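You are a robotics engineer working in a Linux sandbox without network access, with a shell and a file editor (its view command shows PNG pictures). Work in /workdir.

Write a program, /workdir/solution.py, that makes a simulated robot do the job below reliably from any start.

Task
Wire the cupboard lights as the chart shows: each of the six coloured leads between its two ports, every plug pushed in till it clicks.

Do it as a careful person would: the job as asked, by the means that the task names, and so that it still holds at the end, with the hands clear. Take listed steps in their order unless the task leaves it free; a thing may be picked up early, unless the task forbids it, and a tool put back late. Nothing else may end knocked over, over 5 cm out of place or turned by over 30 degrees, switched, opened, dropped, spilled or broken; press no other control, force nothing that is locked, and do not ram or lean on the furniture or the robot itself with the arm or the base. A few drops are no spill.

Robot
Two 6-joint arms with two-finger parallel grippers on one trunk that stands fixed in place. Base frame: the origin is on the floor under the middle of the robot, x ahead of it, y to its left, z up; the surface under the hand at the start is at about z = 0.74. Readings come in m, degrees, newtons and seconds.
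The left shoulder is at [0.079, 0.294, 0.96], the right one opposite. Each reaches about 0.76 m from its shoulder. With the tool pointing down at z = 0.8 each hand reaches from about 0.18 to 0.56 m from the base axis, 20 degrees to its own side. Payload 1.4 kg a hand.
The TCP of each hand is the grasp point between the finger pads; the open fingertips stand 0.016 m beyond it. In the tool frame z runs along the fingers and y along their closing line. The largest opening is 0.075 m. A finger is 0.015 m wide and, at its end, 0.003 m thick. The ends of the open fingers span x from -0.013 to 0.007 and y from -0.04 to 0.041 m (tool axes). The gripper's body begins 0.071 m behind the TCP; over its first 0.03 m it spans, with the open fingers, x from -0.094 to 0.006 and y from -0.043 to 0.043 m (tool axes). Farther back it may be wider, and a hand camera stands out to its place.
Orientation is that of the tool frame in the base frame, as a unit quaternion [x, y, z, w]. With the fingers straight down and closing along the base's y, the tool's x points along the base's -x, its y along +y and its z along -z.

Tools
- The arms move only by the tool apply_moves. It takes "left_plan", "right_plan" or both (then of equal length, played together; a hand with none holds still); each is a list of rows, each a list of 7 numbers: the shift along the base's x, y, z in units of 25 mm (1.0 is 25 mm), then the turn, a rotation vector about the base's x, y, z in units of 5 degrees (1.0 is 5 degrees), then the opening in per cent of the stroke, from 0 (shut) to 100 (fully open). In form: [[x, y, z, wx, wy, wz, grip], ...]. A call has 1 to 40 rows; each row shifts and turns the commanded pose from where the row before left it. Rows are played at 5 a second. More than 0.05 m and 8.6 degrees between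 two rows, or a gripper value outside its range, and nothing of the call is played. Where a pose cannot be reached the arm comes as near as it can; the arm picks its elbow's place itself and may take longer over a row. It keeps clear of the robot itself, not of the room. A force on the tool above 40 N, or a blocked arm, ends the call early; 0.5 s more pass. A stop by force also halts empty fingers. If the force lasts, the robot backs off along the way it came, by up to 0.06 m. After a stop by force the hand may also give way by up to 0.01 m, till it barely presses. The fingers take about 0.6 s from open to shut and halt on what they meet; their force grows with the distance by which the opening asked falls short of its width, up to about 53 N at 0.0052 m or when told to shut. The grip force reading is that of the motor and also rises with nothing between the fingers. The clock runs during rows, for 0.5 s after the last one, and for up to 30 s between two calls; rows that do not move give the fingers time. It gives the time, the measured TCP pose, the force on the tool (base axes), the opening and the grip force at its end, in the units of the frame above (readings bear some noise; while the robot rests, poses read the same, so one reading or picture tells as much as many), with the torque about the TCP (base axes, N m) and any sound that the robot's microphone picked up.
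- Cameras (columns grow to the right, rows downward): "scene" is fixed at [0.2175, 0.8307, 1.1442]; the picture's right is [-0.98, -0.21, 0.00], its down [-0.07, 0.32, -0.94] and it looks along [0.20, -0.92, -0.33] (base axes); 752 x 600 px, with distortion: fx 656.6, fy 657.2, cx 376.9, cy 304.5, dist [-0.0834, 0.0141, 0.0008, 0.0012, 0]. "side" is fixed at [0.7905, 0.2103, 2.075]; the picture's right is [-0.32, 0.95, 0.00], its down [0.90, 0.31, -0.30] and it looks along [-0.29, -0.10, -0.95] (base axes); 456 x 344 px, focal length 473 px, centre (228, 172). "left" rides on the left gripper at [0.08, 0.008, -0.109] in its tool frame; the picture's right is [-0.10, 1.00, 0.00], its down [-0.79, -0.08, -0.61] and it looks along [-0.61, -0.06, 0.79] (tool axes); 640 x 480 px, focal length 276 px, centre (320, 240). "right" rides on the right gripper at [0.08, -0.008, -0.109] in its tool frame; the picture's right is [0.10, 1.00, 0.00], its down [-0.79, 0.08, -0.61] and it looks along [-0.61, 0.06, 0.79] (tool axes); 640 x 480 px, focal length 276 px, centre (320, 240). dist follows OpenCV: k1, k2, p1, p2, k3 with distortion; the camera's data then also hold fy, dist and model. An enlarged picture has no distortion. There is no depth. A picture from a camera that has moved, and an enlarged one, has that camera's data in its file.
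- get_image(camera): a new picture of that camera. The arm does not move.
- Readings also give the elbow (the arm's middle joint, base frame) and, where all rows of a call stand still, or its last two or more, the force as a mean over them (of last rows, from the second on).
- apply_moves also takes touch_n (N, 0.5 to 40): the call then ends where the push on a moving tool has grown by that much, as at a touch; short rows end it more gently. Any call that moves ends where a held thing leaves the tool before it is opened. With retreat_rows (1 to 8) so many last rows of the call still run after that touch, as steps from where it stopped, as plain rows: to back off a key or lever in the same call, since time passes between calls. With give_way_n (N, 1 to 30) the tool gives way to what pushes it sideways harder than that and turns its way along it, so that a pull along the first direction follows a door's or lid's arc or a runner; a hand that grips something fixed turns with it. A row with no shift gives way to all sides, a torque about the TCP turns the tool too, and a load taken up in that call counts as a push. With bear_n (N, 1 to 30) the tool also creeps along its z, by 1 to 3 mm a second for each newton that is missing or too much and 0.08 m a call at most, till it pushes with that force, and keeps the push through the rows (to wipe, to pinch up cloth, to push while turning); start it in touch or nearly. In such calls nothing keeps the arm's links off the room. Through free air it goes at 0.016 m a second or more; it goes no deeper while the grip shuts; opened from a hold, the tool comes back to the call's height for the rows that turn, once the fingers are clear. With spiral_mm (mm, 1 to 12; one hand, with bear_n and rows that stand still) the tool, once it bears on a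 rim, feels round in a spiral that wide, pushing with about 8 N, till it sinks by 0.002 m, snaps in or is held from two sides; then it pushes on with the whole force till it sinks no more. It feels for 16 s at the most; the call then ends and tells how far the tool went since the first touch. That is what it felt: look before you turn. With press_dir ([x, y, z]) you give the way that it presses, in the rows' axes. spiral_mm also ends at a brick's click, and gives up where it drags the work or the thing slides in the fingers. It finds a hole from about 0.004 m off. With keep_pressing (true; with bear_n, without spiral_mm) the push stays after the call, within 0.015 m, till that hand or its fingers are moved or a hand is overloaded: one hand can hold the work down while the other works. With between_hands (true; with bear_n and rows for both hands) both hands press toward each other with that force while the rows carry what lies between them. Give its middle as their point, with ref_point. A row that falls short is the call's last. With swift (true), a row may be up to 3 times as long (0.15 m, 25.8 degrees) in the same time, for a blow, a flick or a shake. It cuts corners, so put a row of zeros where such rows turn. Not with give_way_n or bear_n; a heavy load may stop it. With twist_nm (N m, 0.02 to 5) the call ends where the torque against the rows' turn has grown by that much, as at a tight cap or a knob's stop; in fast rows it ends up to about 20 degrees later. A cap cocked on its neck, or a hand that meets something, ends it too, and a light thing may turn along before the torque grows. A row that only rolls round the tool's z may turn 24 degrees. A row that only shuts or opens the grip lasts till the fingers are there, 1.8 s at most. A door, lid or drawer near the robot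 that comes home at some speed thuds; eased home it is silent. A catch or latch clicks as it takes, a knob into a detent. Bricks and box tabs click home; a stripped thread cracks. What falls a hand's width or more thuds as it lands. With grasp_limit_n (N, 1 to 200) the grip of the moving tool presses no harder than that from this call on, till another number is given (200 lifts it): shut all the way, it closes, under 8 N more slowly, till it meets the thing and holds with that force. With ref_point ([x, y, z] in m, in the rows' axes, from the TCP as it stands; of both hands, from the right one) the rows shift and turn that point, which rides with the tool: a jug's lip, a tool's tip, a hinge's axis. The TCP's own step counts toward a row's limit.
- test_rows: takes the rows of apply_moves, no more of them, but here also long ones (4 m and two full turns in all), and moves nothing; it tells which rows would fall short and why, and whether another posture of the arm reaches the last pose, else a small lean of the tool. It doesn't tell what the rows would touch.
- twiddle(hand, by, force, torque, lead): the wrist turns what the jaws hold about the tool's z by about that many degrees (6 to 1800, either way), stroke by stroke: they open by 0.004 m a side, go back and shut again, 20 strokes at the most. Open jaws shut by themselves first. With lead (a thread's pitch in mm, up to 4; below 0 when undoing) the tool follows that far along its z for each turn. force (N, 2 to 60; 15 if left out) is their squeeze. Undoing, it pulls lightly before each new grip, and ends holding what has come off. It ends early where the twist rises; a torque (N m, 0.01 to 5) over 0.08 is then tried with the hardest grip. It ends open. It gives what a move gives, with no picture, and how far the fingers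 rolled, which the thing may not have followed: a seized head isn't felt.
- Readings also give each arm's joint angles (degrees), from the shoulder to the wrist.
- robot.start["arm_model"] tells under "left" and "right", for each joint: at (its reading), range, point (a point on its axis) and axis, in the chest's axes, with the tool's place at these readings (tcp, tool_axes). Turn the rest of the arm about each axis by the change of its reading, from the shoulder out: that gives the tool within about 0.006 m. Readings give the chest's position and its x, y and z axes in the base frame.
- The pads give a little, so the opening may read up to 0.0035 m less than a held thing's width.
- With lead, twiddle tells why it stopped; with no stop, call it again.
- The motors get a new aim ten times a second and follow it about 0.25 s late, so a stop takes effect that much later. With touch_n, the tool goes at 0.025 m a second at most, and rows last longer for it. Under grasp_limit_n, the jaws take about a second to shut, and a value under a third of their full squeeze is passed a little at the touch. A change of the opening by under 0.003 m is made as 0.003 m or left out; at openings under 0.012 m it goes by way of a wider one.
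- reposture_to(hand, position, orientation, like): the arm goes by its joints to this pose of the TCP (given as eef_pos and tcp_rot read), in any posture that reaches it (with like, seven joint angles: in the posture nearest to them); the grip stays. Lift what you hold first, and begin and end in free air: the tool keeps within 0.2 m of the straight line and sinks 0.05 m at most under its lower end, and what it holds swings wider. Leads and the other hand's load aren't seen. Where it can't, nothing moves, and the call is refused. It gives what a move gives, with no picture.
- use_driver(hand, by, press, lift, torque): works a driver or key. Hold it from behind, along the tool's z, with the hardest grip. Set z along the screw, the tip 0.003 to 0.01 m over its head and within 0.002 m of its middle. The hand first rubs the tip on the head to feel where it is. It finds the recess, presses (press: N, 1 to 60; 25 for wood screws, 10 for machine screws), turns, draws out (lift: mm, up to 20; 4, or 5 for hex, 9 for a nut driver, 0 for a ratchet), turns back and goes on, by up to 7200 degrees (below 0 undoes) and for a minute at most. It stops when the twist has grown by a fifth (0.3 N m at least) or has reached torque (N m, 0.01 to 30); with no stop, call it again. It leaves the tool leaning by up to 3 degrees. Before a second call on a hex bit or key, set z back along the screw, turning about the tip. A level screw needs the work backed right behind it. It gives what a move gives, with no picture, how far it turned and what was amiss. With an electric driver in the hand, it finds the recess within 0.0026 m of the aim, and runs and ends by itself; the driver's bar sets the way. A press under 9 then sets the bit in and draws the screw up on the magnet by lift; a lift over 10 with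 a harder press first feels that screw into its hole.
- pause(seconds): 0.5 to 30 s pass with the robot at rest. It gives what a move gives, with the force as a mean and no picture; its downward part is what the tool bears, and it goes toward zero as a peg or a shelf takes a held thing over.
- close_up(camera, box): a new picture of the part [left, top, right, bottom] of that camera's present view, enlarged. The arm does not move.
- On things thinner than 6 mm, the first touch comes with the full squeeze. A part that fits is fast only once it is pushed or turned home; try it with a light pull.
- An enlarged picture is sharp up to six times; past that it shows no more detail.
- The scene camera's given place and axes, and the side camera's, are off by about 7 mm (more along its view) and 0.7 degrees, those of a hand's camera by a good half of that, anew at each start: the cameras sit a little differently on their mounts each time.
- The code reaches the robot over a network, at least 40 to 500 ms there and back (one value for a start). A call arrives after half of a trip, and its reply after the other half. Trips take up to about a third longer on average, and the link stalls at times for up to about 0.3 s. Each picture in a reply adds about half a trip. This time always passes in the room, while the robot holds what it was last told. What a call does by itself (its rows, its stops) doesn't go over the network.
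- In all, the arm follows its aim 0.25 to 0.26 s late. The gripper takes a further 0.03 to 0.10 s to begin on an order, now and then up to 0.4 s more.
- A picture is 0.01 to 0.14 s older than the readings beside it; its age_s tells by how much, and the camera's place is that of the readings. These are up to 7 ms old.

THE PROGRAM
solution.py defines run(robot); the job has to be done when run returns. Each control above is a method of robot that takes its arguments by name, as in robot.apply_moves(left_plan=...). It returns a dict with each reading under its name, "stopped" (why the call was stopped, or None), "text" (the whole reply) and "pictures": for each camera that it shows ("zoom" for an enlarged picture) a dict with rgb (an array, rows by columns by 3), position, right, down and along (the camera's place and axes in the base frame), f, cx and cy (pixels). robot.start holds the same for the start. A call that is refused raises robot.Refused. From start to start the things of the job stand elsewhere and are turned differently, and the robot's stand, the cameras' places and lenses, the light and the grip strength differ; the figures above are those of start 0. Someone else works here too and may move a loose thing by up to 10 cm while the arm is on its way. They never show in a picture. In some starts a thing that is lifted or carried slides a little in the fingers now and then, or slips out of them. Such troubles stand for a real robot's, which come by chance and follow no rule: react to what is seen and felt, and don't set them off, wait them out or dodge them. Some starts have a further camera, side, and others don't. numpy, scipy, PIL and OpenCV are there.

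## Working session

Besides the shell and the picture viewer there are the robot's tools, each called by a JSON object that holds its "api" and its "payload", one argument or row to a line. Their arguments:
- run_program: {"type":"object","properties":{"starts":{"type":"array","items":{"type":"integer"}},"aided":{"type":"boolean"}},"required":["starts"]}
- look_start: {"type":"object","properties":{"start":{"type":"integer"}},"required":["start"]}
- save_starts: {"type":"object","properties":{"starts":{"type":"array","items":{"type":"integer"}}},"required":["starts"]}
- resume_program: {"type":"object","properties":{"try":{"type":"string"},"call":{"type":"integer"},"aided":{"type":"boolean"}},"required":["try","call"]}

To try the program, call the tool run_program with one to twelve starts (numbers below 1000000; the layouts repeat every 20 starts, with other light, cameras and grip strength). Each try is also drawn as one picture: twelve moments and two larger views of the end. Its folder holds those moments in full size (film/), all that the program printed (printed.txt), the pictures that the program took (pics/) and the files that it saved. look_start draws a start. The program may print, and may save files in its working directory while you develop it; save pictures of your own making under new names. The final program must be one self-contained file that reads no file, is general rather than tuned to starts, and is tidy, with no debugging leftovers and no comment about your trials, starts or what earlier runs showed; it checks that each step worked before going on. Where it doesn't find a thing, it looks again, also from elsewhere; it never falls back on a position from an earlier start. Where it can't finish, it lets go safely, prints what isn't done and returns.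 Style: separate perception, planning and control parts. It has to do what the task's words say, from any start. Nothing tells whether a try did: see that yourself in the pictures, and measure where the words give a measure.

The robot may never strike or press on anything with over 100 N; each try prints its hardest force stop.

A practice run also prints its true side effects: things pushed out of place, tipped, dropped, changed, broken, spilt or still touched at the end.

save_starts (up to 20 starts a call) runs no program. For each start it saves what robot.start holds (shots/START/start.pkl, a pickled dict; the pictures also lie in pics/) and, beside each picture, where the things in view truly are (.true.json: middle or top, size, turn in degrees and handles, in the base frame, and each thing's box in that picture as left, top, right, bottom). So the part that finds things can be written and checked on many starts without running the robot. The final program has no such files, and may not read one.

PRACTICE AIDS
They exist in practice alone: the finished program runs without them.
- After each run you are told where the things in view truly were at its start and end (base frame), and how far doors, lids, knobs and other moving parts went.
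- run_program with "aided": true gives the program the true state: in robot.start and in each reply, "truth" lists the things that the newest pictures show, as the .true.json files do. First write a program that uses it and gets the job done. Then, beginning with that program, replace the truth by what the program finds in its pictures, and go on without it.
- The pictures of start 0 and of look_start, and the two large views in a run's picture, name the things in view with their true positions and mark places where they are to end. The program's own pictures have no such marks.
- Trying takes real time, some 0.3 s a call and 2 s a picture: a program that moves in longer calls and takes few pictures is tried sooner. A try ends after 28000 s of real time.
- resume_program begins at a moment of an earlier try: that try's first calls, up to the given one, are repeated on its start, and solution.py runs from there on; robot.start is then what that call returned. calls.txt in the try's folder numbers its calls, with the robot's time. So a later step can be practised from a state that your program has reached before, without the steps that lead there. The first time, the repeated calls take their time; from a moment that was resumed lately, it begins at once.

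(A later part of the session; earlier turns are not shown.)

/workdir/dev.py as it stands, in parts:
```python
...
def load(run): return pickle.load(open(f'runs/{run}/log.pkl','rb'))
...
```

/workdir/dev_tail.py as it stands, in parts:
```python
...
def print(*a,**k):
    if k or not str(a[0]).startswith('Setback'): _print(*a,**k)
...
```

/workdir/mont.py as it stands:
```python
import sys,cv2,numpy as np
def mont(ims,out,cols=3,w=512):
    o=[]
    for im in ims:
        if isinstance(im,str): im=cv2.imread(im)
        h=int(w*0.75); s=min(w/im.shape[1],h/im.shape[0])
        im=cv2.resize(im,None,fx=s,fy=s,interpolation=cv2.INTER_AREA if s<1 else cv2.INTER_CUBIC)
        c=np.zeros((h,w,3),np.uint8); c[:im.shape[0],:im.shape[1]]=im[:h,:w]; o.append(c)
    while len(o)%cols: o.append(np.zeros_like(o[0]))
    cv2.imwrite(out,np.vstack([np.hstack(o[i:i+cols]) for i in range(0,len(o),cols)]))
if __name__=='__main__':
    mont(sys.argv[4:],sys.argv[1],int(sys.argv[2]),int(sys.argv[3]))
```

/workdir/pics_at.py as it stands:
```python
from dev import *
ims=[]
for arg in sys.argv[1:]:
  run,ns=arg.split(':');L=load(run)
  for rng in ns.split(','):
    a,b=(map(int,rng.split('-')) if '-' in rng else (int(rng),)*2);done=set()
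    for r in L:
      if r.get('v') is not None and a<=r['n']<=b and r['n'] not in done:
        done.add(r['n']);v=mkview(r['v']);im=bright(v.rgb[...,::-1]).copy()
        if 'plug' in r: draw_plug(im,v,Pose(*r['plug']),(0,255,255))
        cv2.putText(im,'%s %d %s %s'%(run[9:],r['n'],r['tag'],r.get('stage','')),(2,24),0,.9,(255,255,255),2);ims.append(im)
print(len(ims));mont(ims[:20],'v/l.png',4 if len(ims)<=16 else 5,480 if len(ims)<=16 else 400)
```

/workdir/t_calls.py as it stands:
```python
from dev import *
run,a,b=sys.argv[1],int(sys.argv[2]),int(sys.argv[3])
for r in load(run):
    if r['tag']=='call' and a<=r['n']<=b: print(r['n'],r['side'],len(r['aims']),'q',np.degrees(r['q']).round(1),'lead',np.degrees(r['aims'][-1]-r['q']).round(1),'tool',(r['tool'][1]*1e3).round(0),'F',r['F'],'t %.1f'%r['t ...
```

```bash
cd /workdir && python - <<'EOF'
from dev import *
for run in ('016_start5','016_start6','016_start11','016_start0'):
  last={};print(run)
  for r in load(run):
    if r['tag']=='call':
        s=r['side']
        if s in last and r['n']-last[s]['n']>12:
            l=last[s];print(' ',s,l['n'],r['n'],'drift while parked',np.degrees(r['q0']-l['q']).round(1),'lead before',np.degrees(l['aims'][-1]-l['q']).round(1),'after',np.degrees(r['aims'][-1]-r['q']).round(1))
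        last[s]=r
EOF
python t_calls.py 016_start5 53 66; grep -v "apply_moves\|close_up\|get_image" runs/016_start5/calls.txt | head
```

```text
016_start5
  left 1 25 drift while parked [0. 0. 0. 0. 0. 0.] lead before [-0.1  0.5 -0.5  0.2 -0.3 -0.4] after [ 0.2  0.3  0.2 -0.9  0.5  0.1]
  right 24 64 drift while parked [0. 0. 0. 0. 0. 0.] lead before [-0.6  0.8 -0.9  0.5 -0.4 -1.1] after [ 0.6  0.3  1.1 -0.8  0.   0.9]
  left 63 307 drift while parked [0. 0. 0. 0. 0. 0.] lead before [-0.9  0.  -5.7  6.1  0.1 -1.1] after [-0.  -1.6 -3.1  4.8 -0.1  0. ]
  right 306 357 drift while parked [0. 0. 0. 0. 0. 0.] lead before [-0.   0.5 -0.9  0.6  0.2 -0.6] after [-0.1  1.2 -1.6  0.5  0.1 -0.5]
  right 359 440 drift while parked [0. 0. 0. 0. 0. 0.] lead before [-0.1  0.4 -0.5  0.5  0.2 -1.2] after [ 0.3  0.9 -0.   0.3  0.4 -0.7]
  left 446 465 drift while parked [0. 0. 0. 0. 0. 0.] lead before [-0.1  0.7 -0.8  0.6 -0.4 -0.5] after [ 0.1  0.7  0.4 -0.4 -0.4 -0.4]
  left 480 652 drift while parked [0. 0. 0. 0. 0. 0.] lead before [-0.4  0.7 -1.1  0.8  0.2  0.1] after [ 0.   0.6  0.8 -0.5  0.3  0.2]
  right 651 683 drift while parked [0. 0. 0. 0. 0. 0.] lead before [-0.1  0.4 -0.1  0.2 -0.6 -1.2] after [-0.   0.8  0.6 -0.6 -0.8 -1.4]
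  right 685 724 drift while parked [0. 0. 0. 0. 0. 0.] lead before [-0.6  0.8 -0.8  0.7  0.2 -1.3] after [ 0.1  0.8  0.6 -0.2 -0.  -1.1]
  right 726 757 drift while parked [0. 0. 0. 0. 0. 0.] lead before [-0.2  0.4  0.   0.2  0.4 -1.1] after [ 0.3  1.  -0.7 -0.2  0.2 -0.1]
016_start6
  left 1 25 drift while parked [0. 0. 0. 0. 0. 0.] lead before [-0.4  0.4 -0.5 -0.1 -0.7 -0.4] after [ 0.8  0.5 -0.4 -0.3  0.9  0.9]
  right 24 108 drift while parked [0. 0. 0. 0. 0. 0.] lead before [-0.1  0.5 -1.   0.5 -0.5 -0.3] after [ 0.3  0.4  0.1 -0.6  0.5  0.3]
  left 107 295 drift while parked [0. 0. 0. 0. 0. 0.] lead before [-0.7  0.9 -1.3  0.4  0.4 -0.8] after [-0.3  1.2 -1.3  1.2  0.3 -0.3]
  left 298 325 drift while parked [0. 0. 0. 0. 0. 0.] lead before [-0.4  1.4 -1.7  0.9 -0.1 -0.6] after [-0.2  0.7 -0.5  0.3  0.5 -0.1]
  right 324 472 drift while parked [0. 0. 0. 0. 0. 0.] lead before [-0.1  1.2 -1.   0.2  0.2 -0.4] after [ 0.3  0.5 -0.6 -0.2  0.6  0.3]
  left 471 635 drift while parked [0. 0. 0. 0. 0. 0.] lead before [-0.5  1.6 -2.5  1.5  0.6 -1. ] after [-0.5  0.8 -1.2  1.8  0.2 -0.6]
  right 634 684 drift while parked [0. 0. 0. 0. 0. 0.] lead before [-0.1  1.3 -0.5  1.   1.3  0.3] after [ 0.3  1.1 -0.7  1.2 -0.7  1.5]
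016_start11
  left 1 25 drift while parked [0. 0. 0. 0. 0. 0.] lead before [ 0.1  0.8 -1.2  0.9 -0.8 -0.1] after [ 0.3 -0.2  0.7 -0.   0.6  0.5]
  right 24 87 drift while parked [0. 0. 0. 0. 0. 0.] lead before [-0.   0.4 -0.5  0.5 -0.3 -0.1] after [ 0.2  1.  -0.9  0.4  0.1  0.2]
  left 86 149 drift while parked [0. 0. 0. 0. 0. 0.] lead before [-0.4  0.3 -0.5  0.3  0.1 -0.6] after [ 0.3  0.3 -0.2  0.   0.4  0.7]
  right 148 482 drift while parked [0. 0. 0. 0. 0. 0.] lead before [-0.4  0.7 -0.8  0.5  0.3 -0.5] after [-0.   0.6 -0.8  0.3  0.2  0.4]
  left 481 541 drift while parked [0. 0. 0. 0. 0. 0.] lead before [-0.6  0.6  0.7  0.7  1.4 -0.4] after [ 1.   1.7 -1.2  2.4  1.1  0.6]
  right 540 555 drift while parked [0. 0. 0. 0. 0. 0.] lead before [-1.4 -2.  -7.1  8.7 -0.5 -1.4] after [ 0.5 -4.1 -2.   6.4  0.   0.8]
  left 554 701 drift while parked [0. 0. 0. 0. 0. 0.] lead before [-0.3  0.7  0.2  1.1  1.5 -0.5] after [-0.1  1.3 -0.4  2.4  1.  -0.3]
  right 700 893 drift while parked [0. 0. 0. 0. 0. 0.] lead before [-0.3  0.9 -1.   0.5  0.3 -0.2] after [ 0.1  0.9 -0.3 -0.9  0.4  0.5]
016_start0
  left 1 25 drift while parked [0. 0. 0. 0. 0. 0.] lead before [-0.   0.5 -0.7  0.2 -0.6 -0.1] after [ 0.1  0.9  0.2 -0.5  0.7  0.6]
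  right 24 48 drift while parked [0. 0. 0. 0. 0. 0.] lead before [-0.3  0.8 -0.9  0.8 -0.6 -0.7] after [ 0.2  0.6 -0.7 -0.2  0.4  0.5]
  left 47 177 drift while parked [0. 0. 0. 0. 0. 0.] lead before [ 0.3 -0.1 -0.1  0.1 -0.6 -0.1] after [ 0.2  0.5 -0.1 -0.1  0.4  0.5]
  right 176 332 drift while parked [0. 0. 0. 0. 0. 0.] lead before [ 0.3 -0.1 -0.1  0.3  0.2  0.4] after [ 0.6  0.2  1.  -0.4  0.3  0.8]
  left 331 391 drift while parked [0. 0. 0. 0. 0. 0.] lead before [ 0.6  0.1 -0.1  0.2  0.3  0.3] after [ 0.7  0.4 -0.1 -0.8  0.4  1.2]
  right 390 740 drift while parked [0. 0. 0. 0. 0. 0.] lead before [-0.1 -1.  -0.4  0.5  0.4  0. ] after [ 0.3  0.5 -0.9 -0.   0.6  0.6]
53 left 4 q [ 53.4  36.9 101.1  37.5 125.9  85.3] lead [ 0.2  0.8  0.7 -1.1  0.4  0. ] tool [-142. -168.   54.] F [0.0, 0.2, 1.2] t 63.1
54 left 4 q [ 53.5  38.6 102.5  34.8 126.   85.3] lead [ 0.1  0.9  0.2 -0.4  0.3 -0. ] tool [-145. -165.   38.] F [0.5, -1.2, 0.9] t 64.5
55 left 6 q [ 53.6  41.4 102.6  32.1 126.1  85.2] lead [ 0.   0.8  0.4 -0.8  0.2  0.1] tool [-145. -166.   20.] F [0.9, -0.5, 1.8] t 66.4
56 left 3 q [ 53.6  41.5 102.6  32.1 126.1  85.3] lead [ 0.1  1.2  0.6 -1.3  0.5  0.1] tool [-145. -166.   19.] F [-0.3, 0.0, 4.5] t 67.6
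57 left 3 q [ 53.5  41.5 102.6  32.  126.1  85.1] lead [ 0.2  1.2  0.5 -1.2  0.5 -0. ] tool [-145. -166.   19.] F [-0.1, 0.0, 3.7] t 68.8
58 left 2 q [ 53.7  41.6 102.5  32.2 126.5  85.3] lead [ 0.   1.1  0.6 -1.4  0.1 -0.2] tool [-145. -166.   19.] F [-0.3, -1.8, 4.6] t 70.0
59 left 3 q [ 53.6  41.3 103.   31.7 126.4  85.1] lead [-0.1 -0.6  0.1 -0.4 -0.4  0.1] tool [-144. -165.   20.] F [1.2, -2.3, -1.0] t 71.3
60 left 15 q [ 40.7  20.9 144.1 -11.9 116.2  41. ] lead [-0.3 -0.7  0.9 -0.9 -0.5 -0.4] tool [-165.  -49.   19.] F [1.4, -3.2, -1.2] t 74.9
61 left 2 q [ 40.7  20.7 144.5 -12.3 116.2  40.6] lead [-0.3 -0.5  0.5 -0.4 -0.5 -0.1] tool [-165.  -49.   20.] F [0.9, -2.9, -2.2] t 76.1
62 left 7 q [ 41.5   7.3 143.5   3.1 116.2  41.4] lead [ 1.3 -6.  -2.3  8.2  0.9  1.4] tool [-177.  -45.   70.] F [0.3, 0.5, -1.4] t 77.7
63 left 11 q [-21.6   7.3  98.2  72.6  91.2 -21.1] lead [-0.9  0.  -5.7  6.1  0.1 -1.1] tool [-181.  232.  236.] F [-2.8, -1.8, -3.2] t 80.6
64 right 6 q [ -5.3  18.3 101.2  62.5  89.5  -4.8] lead [ 0.6  0.3  1.1 -0.8  0.   0.9] tool [-138. -515.  166.] F [-0.6, -1.3, 1.3] t 82.4
220 421.7 s reposture_to
361 690.5 s reposture_to
```

```bash
cd /workdir && python pics_at.py 016_start11:355-380,84,332,350 016_start3:60-72 016_start8:60-72; python t_calls.py 016_start11 356 376
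```

```text
11
356 left 10 q [  1.   22.5 123.    6.8 111.3  32.2] lead [ 0.3  0.5  0.8 -1.1  0.7  0.4] tool [-44.  -7.  72.] F [0.6, -0.4, 2.4] t 766.5
358 left 5 q [  0.8  24.2 128.1  -4.  105.3  20.4] lead [-0.3  0.3  0.7 -0.9 -0.6 -0.6] tool [-47. -13.  51.] F [0.9, -0.3, 1.9] t 768.6
359 left 4 q [  0.7  25.9 129.2  -6.8 104.9  20. ] lead [-0.2  0.2  0.6 -0.6 -0.3 -0.2] tool [-50. -14.  40.] F [0.0, -1.6, 2.2] t 770.1
360 left 6 q [  0.7  29.5 129.5 -10.4 105.   20.1] lead [-0.2  0.5  0.4 -1.1 -0.4 -0.2] tool [-50. -14.  22.] F [-0.5, 0.1, 2.4] t 772.0
361 left 3 q [  0.5  30.3 129.5 -11.1 104.5  19.7] lead [-0.   0.3  0.7 -1.1 -0.3 -0.1] tool [-51. -13.  17.] F [-1.1, -0.4, 1.6] t 773.3
362 left 2 q [  0.4  30.3 129.6 -11.4 104.5  19.9] lead [ 0.   0.3  0.6 -0.9 -0.2 -0.2] tool [-51. -13.  17.] F [-0.9, -1.5, 2.3] t 774.6
363 left 9 q [ -6.3  15.6 139.9  -9.9  87.3  -6.8] lead [-0.3  0.1  0.7 -0.3 -0.7 -0.3] tool [-90.   1.  58.] F [1.0, -0.1, 2.3] t 777.2
364 left 20 q [ -5.9  24.1 133.7 -11.1  87.2  -6.5] lead [-0.1 -0.6  0.2 -0.3 -0.2 -0.1] tool [-65.  -0.  36.] F [1.4, -0.1, -0.4] t 781.9
366 left 4 q [ -6.   23.2 135.8 -15.9  87.   -6.4] lead [ 0.1 -0.7 -0.3 -0.5 -0.3  0.2] tool [-59.   1.  42.] F [-1.1, -0.5, -1.1] t 783.7
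367 left 3 q [ -5.8  23.2 135.  -14.9  86.8  -6.2] lead [ 0.1  0.4 -0.2 -1.2 -0.6  0.2] tool [-57.  -0.  43.] F [-4.5, -0.2, 2.3] t 784.9
368 left 3 q [ -5.9  23.7 134.8 -15.   86.7  -6.2] lead [ 0.1  0.5 -0.7 -1.2 -0.6 -0.1] tool [-57.  -0.  41.] F [-3.3, -0.2, 0.8] t 786.2
369 left 3 q [ -5.8  24.3 134.2 -14.4  86.9  -6.2] lead [ 0.2  0.2 -0.8 -1.9 -0.4 -0. ] tool [-56.   0.  39.] F [-3.3, 0.1, 1.4] t 787.5
370 left 5 q [ -5.8  24.9 132.9 -12.5  87.   -6.2] lead [ 0.2  0.3 -1.3 -2.5 -0.2  0.2] tool [-56.   0.  37.] F [-5.4, -0.2, 2.1] t 789.3
371 left 4 q [ -5.8  23.7 134.7 -14.9  86.9  -6.2] lead [ 0.  -1.1 -0.  -3.5 -0.5 -0. ] tool [-56.  -0.  41.] F [0.5, 0.5, -1.2] t 790.8
372 left 26 q [ -5.9  23.1 135.1 -15.1  87.1  -6.1] lead [ 0.1 -0.9 -0.7 -3.9 -0.6 -0.1] tool [-56.   1.  44.] F [-2.4, -0.5, -0.2] t 796.8
373 left 17 q [ -5.9  23.1 135.1 -15.   87.   -6.1] lead [ 0.  -0.2  0.1 -1.6 -0.4 -0.1] tool [-57.   1.  44.] F [1.6, 1.2, -0.5] t 800.9
374 left 17 q [ -5.8  23.1 134.9 -14.7  87.   -6.1] lead [-0.  -0.2  0.4 -2.  -0.5 -0.2] tool [-57.   0.  44.] F [0.0, -0.6, -0.1] t 805.0
375 left 17 q [ -5.8  23.1 134.8 -14.6  87.   -6.1] lead [-0.  -0.3  0.5 -2.1 -0.5 -0.2] tool [-57.   0.  44.] F [-0.6, 0.3, 0.8] t 809.3
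```

View /workdir/v/l.png

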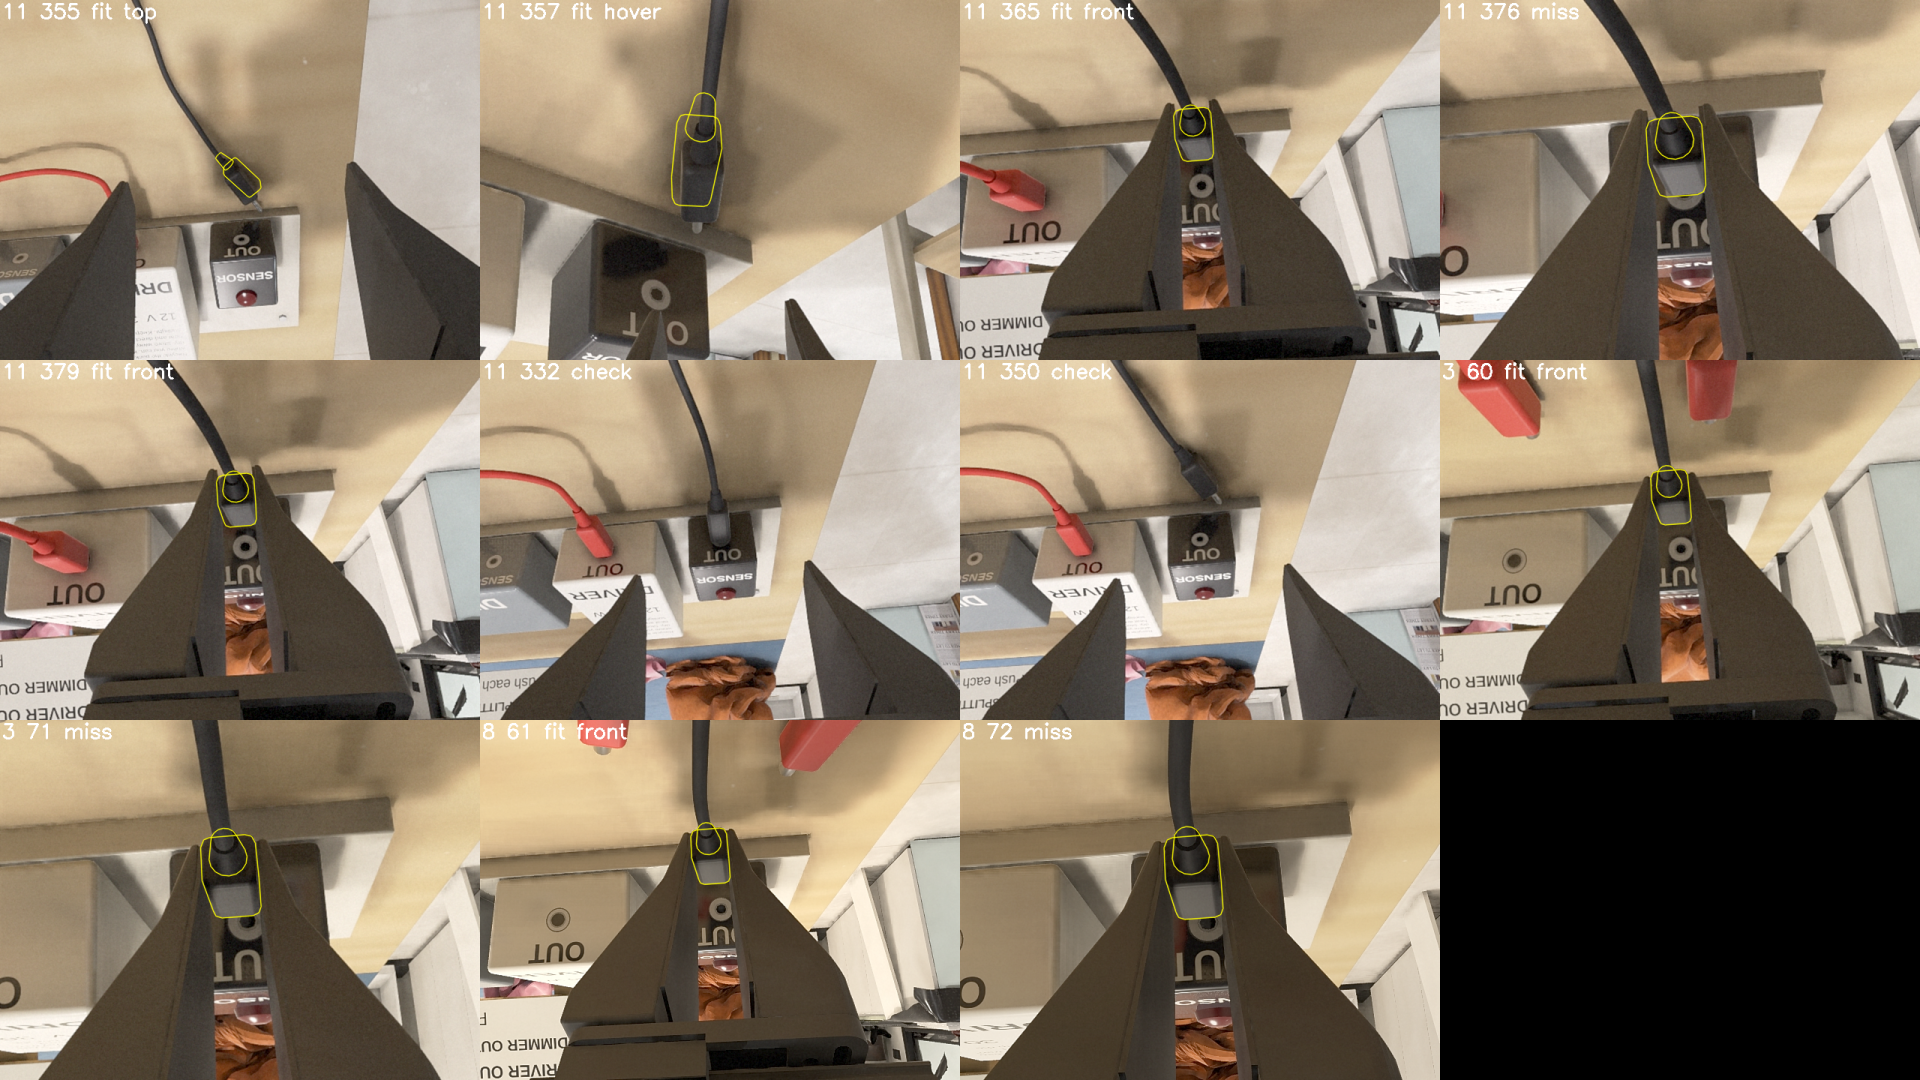

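```bash
cd /workdir && ls && wc -l src/*.py dev_tail.py && cat build.sh && cat src/00_head.py src/10_geometry.py
```

```text
__pycache__
an1.py
an2.py
an3.py
an8.py
an9.py
ba.py
build.sh
dev.py
dev_tail.py
exp_common.py
fits.py
geo.py
geo2.py
kin.py
lib0.py
lost.py
mont.py
overs.py
pics
pics_at.py
plot.py
runs
shots
solution.py
src
src_old_0030
src_old_2243
start0
summ.py
t_back.py
t_bl.py
t_bl2.py
t_bl3.py
t_black.py
t_black2.py
t_block.py
t_cal.py
t_cal2.py
t_calls.py
t_clut.py
t_cord.py
t_dims.py
t_grey.py
t_h.py
t_hand.py
t_id.py
t_id2.py
t_model.py
t_plan.py
t_plug.py
t_tilt.py
tail_exp.py
v
   53 src/00_head.py
  149 src/10_geometry.py
  112 src/20_ports.py
  288 src/30_plugs.py
   40 src/35_fingers.py
  106 src/40_calib.py
  217 src/50_plan.py
  149 src/60_control.py
  256 src/65_skills.py
  210 src/70_job.py
  115 dev_tail.py
 1695 total
#!/bin/bash
cd /workdir
if [ "$1" = final ]; then cat src/[0-9]*.py > solution.py; else cat src/[0-9]*.py dev_tail.py > solution.py; fi
python -m py_compile solution.py && wc -l solution.py
"""Wire the cupboard lights: plug each of six leads into the two ports that the chart gives.

All work is done in the *board frame*: origin on the table under the first port, x into
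the devices, y to the left along their fronts, z up. Each arm is calibrated against the
row of ports, so that its hand camera and fingertips are known in that frame.

Parts: the kit and the hand, geometry, perception, calibration, planning, control, the job.
"""
import functools
import itertools
from dataclasses import dataclass

import cv2
import numpy as np
from scipy import ndimage
from scipy.spatial import ConvexHull
from scipy.spatial.transform import Rotation

# --------------------------------------------------------------------------------------
# The kit and the hand (metres, degrees)
# --------------------------------------------------------------------------------------
PORT_NAMES = ("SENSOR OUT", "DRIVER OUT", "DIMMER SENSOR", "DIMMER IN", "DIMMER OUT",
              "SPLITTER IN", "SPLITTER A", "SPLITTER B", "SPLITTER C",
              "SPOT A", "SPOT B", "SPOT C")
PORT_HEIGHT = 0.0355
PORTS = np.array([[0.0, -0.001 * s, PORT_HEIGHT]
                  for s in (0, 80, 160, 200, 240, 305, 349, 385, 421, 493, 561, 629)])
CHART = {"black": (0, 2), "red": (1, 3), "blue": (4, 5),
         "green": (6, 9), "yellow": (7, 10), "purple": (8, 11)}
LEAD_OF_PORT = {port: colour for colour, ports in CHART.items() for port in ports}
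HOLE_RADIUS = [0.002 if LEAD_OF_PORT[port] == "black" else 0.003 for port in range(len(PORTS))]
COLLAR_RADIUS = 0.0052
BASE_PLATE_X, BASE_PLATE_HEIGHT, DEVICE_HEIGHT, CHART_X = -0.013, 0.013, 0.065, 0.06
TABLE_Z, STAND_X, STAND_Z = 0.74, 0.15, 0.89      # base frame; the robot's own stand ends at this x and z
BOARD_GUESS = (0.52, 0.29, TABLE_Z)     # a board before the robot, in the base frame; where the search begins

STROKE = 0.075
FINGER_APEX = np.array([0.0045, 0.0017, 0.016])   # tool frame; y counts outward from the pad
FINGER_HULL = np.array([[0.005, 0.0, 0.016], [0.005, 0.003, 0.016], [0.0, 0.0, 0.016], [0.0, 0.003, 0.016],
                        [0.006, 0.0, -0.065], [0.006, 0.026, -0.06], [-0.06, 0.0, -0.065], [-0.06, 0.02, -0.065]])
HAND_BODY_HULL = np.array(list(itertools.product((0.006, -0.094), (-0.075, 0.075), (-0.065, -0.1))))
CAMERA_HULL = np.array([[x, y, z] for x, z in ((0.097, -0.096), (0.111, -0.114), (0.063, -0.122), (0.077, -0.14))
                        for y in (-0.032, 0.032)])

BODY_LENGTH, BODY_WIDTH, BODY_ROUNDING = 0.028, 0.0127, 0.0023
SLEEVE_LENGTH, SLEEVE_RADII = 0.010, (0.0043, 0.0028)
CORD_LENGTH, CORD_RADIUS = 0.36, 0.0018
PIN_LENGTH = {colour: 0.014 if colour == "black" else 0.010 for colour in CHART}
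PIN_RADIUS = {colour: 0.00175 if colour == "black" else 0.00275 for colour in CHART}
# log(red / green) and log(blue / green) of each lead, less those of the table top
CHROMA = {"red": (0.96, 0.19), "blue": (-0.6, 0.87), "green": (-0.8, -0.26),
          "purple": (0.36, 1.0), "yellow": (0.05, -0.93), "black": (-0.14, 0.3)}
LEAST_RATING = {colour: 0.4 if colour == "black" else 0.5 for colour in CHART}     # for a match to count as a plug


# --------------------------------------------------------------------------------------
# Geometry
# --------------------------------------------------------------------------------------
def unit(v):
    return v / np.linalg.norm(v, axis=-1, keepdims=True)


def skew(v):
    """Cross-product matrices of one or more vectors."""
    return np.cross(np.eye(3), np.asarray(v)[..., None, :])


def turn(rotvec):
    return cv2.Rodrigues(np.asarray(rotvec, float))[0]


def rotvec_of(matrix):
    return Rotation.from_matrix(matrix).as_rotvec()


def heading(yaw, dip=0.0):
    """Axes whose x points along this yaw, and below the level by this dip."""
    return turn([0, 0, np.radians(yaw)]) @ turn([0, np.radians(dip), 0])


def tool_axes(yaw, pitch):
    """Tool axes with the fingers pitched forward from straight down, toward this yaw."""
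    return heading(yaw, -pitch) @ np.diag([-1.0, 1.0, -1.0])


def steps_for(twist, step):
    """Into how many rows a motion must be cut."""
    return int(max(np.linalg.norm(twist[:3]) / step, np.linalg.norm(twist[3:]) / np.radians(7))) + 1


@dataclass
class Pose:
    R: np.ndarray
    p: np.ndarray

    def __matmul__(self, other):
        return Pose(self.R @ other.R, self.R @ other.p + self.p)

    def __call__(self, points):
        return np.asarray(points) @ self.R.T + self.p

    def inverse(self):
        return Pose(self.R.T, -self.R.T @ self.p)

    def shifted(self, shift):
        return Pose(self.R, self.p + shift)

    def nudged(self, twist):
        """Shifted by twist[:3] and turned about its own origin by twist[3:]."""
        return Pose(turn(twist[3:]) @ self.R, self.p + twist[:3])

    def twist_to(self, other):
        return np.r_[other.p - self.p, rotvec_of(other.R @ self.R.T)]

    @property
    def yaw(self):
        return float(np.degrees(np.arctan2(self.R[1, 0], self.R[0, 0])))


class Chain:
    """Kinematics of one arm, in the base frame."""
    JOINTS = [0, 1, 3, 4, 5, 6]

    def __init__(self, start, side):
        model, chest = start["arm_model"][side], np.array(start["chest position"])
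        self.home = np.radians(model["at"])[self.JOINTS]
        self.limits = np.radians(model["range"])[self.JOINTS]
        self.points = np.array(model["point"])[self.JOINTS] + chest
        self.axes = unit(np.array(model["axis"])[self.JOINTS])
        self.tool = Pose(turn(rotvec_of(np.array(model["tool_axes"]).T)), model["tcp"] + chest)

    def forward(self, q):
        """The tool's pose and its Jacobian (shift over turn)."""
        link, axes, points = Pose(np.eye(3), np.zeros(3)), [], []
        for axis, point, angle in zip(self.axes, self.points, q - self.home):
            axes.append(link.R @ axis)
            points.append(link(point))
            rotation = turn(axis * angle)
            link = link @ Pose(rotation, point - rotation @ point)
        tool = link @ self.tool
        return tool, np.vstack([np.cross(axes, tool.p - np.array(points)).T, np.transpose(axes)])

    def inverse(self, pose, q):
        """The joint angles near q that come closest to a pose."""
        for _ in range(40):
            tool, jacobian = self.forward(q)
            step = np.linalg.solve(jacobian.T @ jacobian + 1e-6 * np.eye(6),
                                   jacobian.T @ tool.twist_to(pose))
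            size = np.abs(step).max()
            q = q + step * min(1.0, 0.3 / max(size, 1e-9))
            if size < 1e-6:
                break
        return q

    def reaches(self, pose, q, margin=np.radians(3)):
        inside = np.all((q > self.limits[:, 0] + margin) & (q < self.limits[:, 1] - margin))
        return bool(inside and np.abs(self.forward(q)[0].twist_to(pose)).max() < 1e-3)


@dataclass
class View:
    """A hand camera's picture, the joint readings beside it, and the camera's pose."""
    rgb: np.ndarray
    f: float
    centre: np.ndarray
    q: np.ndarray
    pose: Pose

    def project(self, points):
        local = (points - self.pose.p) @ self.pose.R
        return local[..., :2] / np.maximum(local[..., 2:], 1e-3) * self.f + self.centre

    def rays(self, pixels):
        flat = (pixels - self.centre) / self.f
        return np.concatenate([flat, np.ones_like(flat[..., :1])], -1) @ self.pose.R.T

    def on_plane(self, pixels, axis, level):
        """Where the pixels' rays meet the plane on which this coordinate has this level."""
        rays = self.rays(pixels)
        return self.pose.p + rays * ((level - self.pose.p[axis]) / rays[..., axis])[..., None]

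    def covers(self, pixels, margin=0):
        size = np.array(self.rgb.shape[1::-1])
        return np.all((pixels > margin) & (pixels < size - margin), axis=-1)

    def pixel_jacobian(self, points):
        """How the points' pixels change with a nudge of the camera's pose."""
        offset = points - self.pose.p
        local = offset @ self.pose.R
        lens = np.zeros((len(points), 2, 3))
        lens[:, 0, 0] = lens[:, 1, 1] = self.f / local[:, 2]
        lens[:, :, 2] = -self.f * local[:, :2] / local[:, 2:] ** 2
        lens = lens @ self.pose.R.T
        return np.concatenate([-lens, lens @ skew(offset)], axis=2).reshape(-1, 6)


def sample(image, pixels, outside=None):
    """An image's values at a 2-D array of pixel positions."""
    at = (pixels - 0.5).astype(np.float32)
    if outside is None:
        return cv2.remap(image, at, None, cv2.INTER_LINEAR, borderMode=cv2.BORDER_REPLICATE)
    return cv2.remap(image, at, None, cv2.INTER_LINEAR, borderValue=(outside,) * 4)
```

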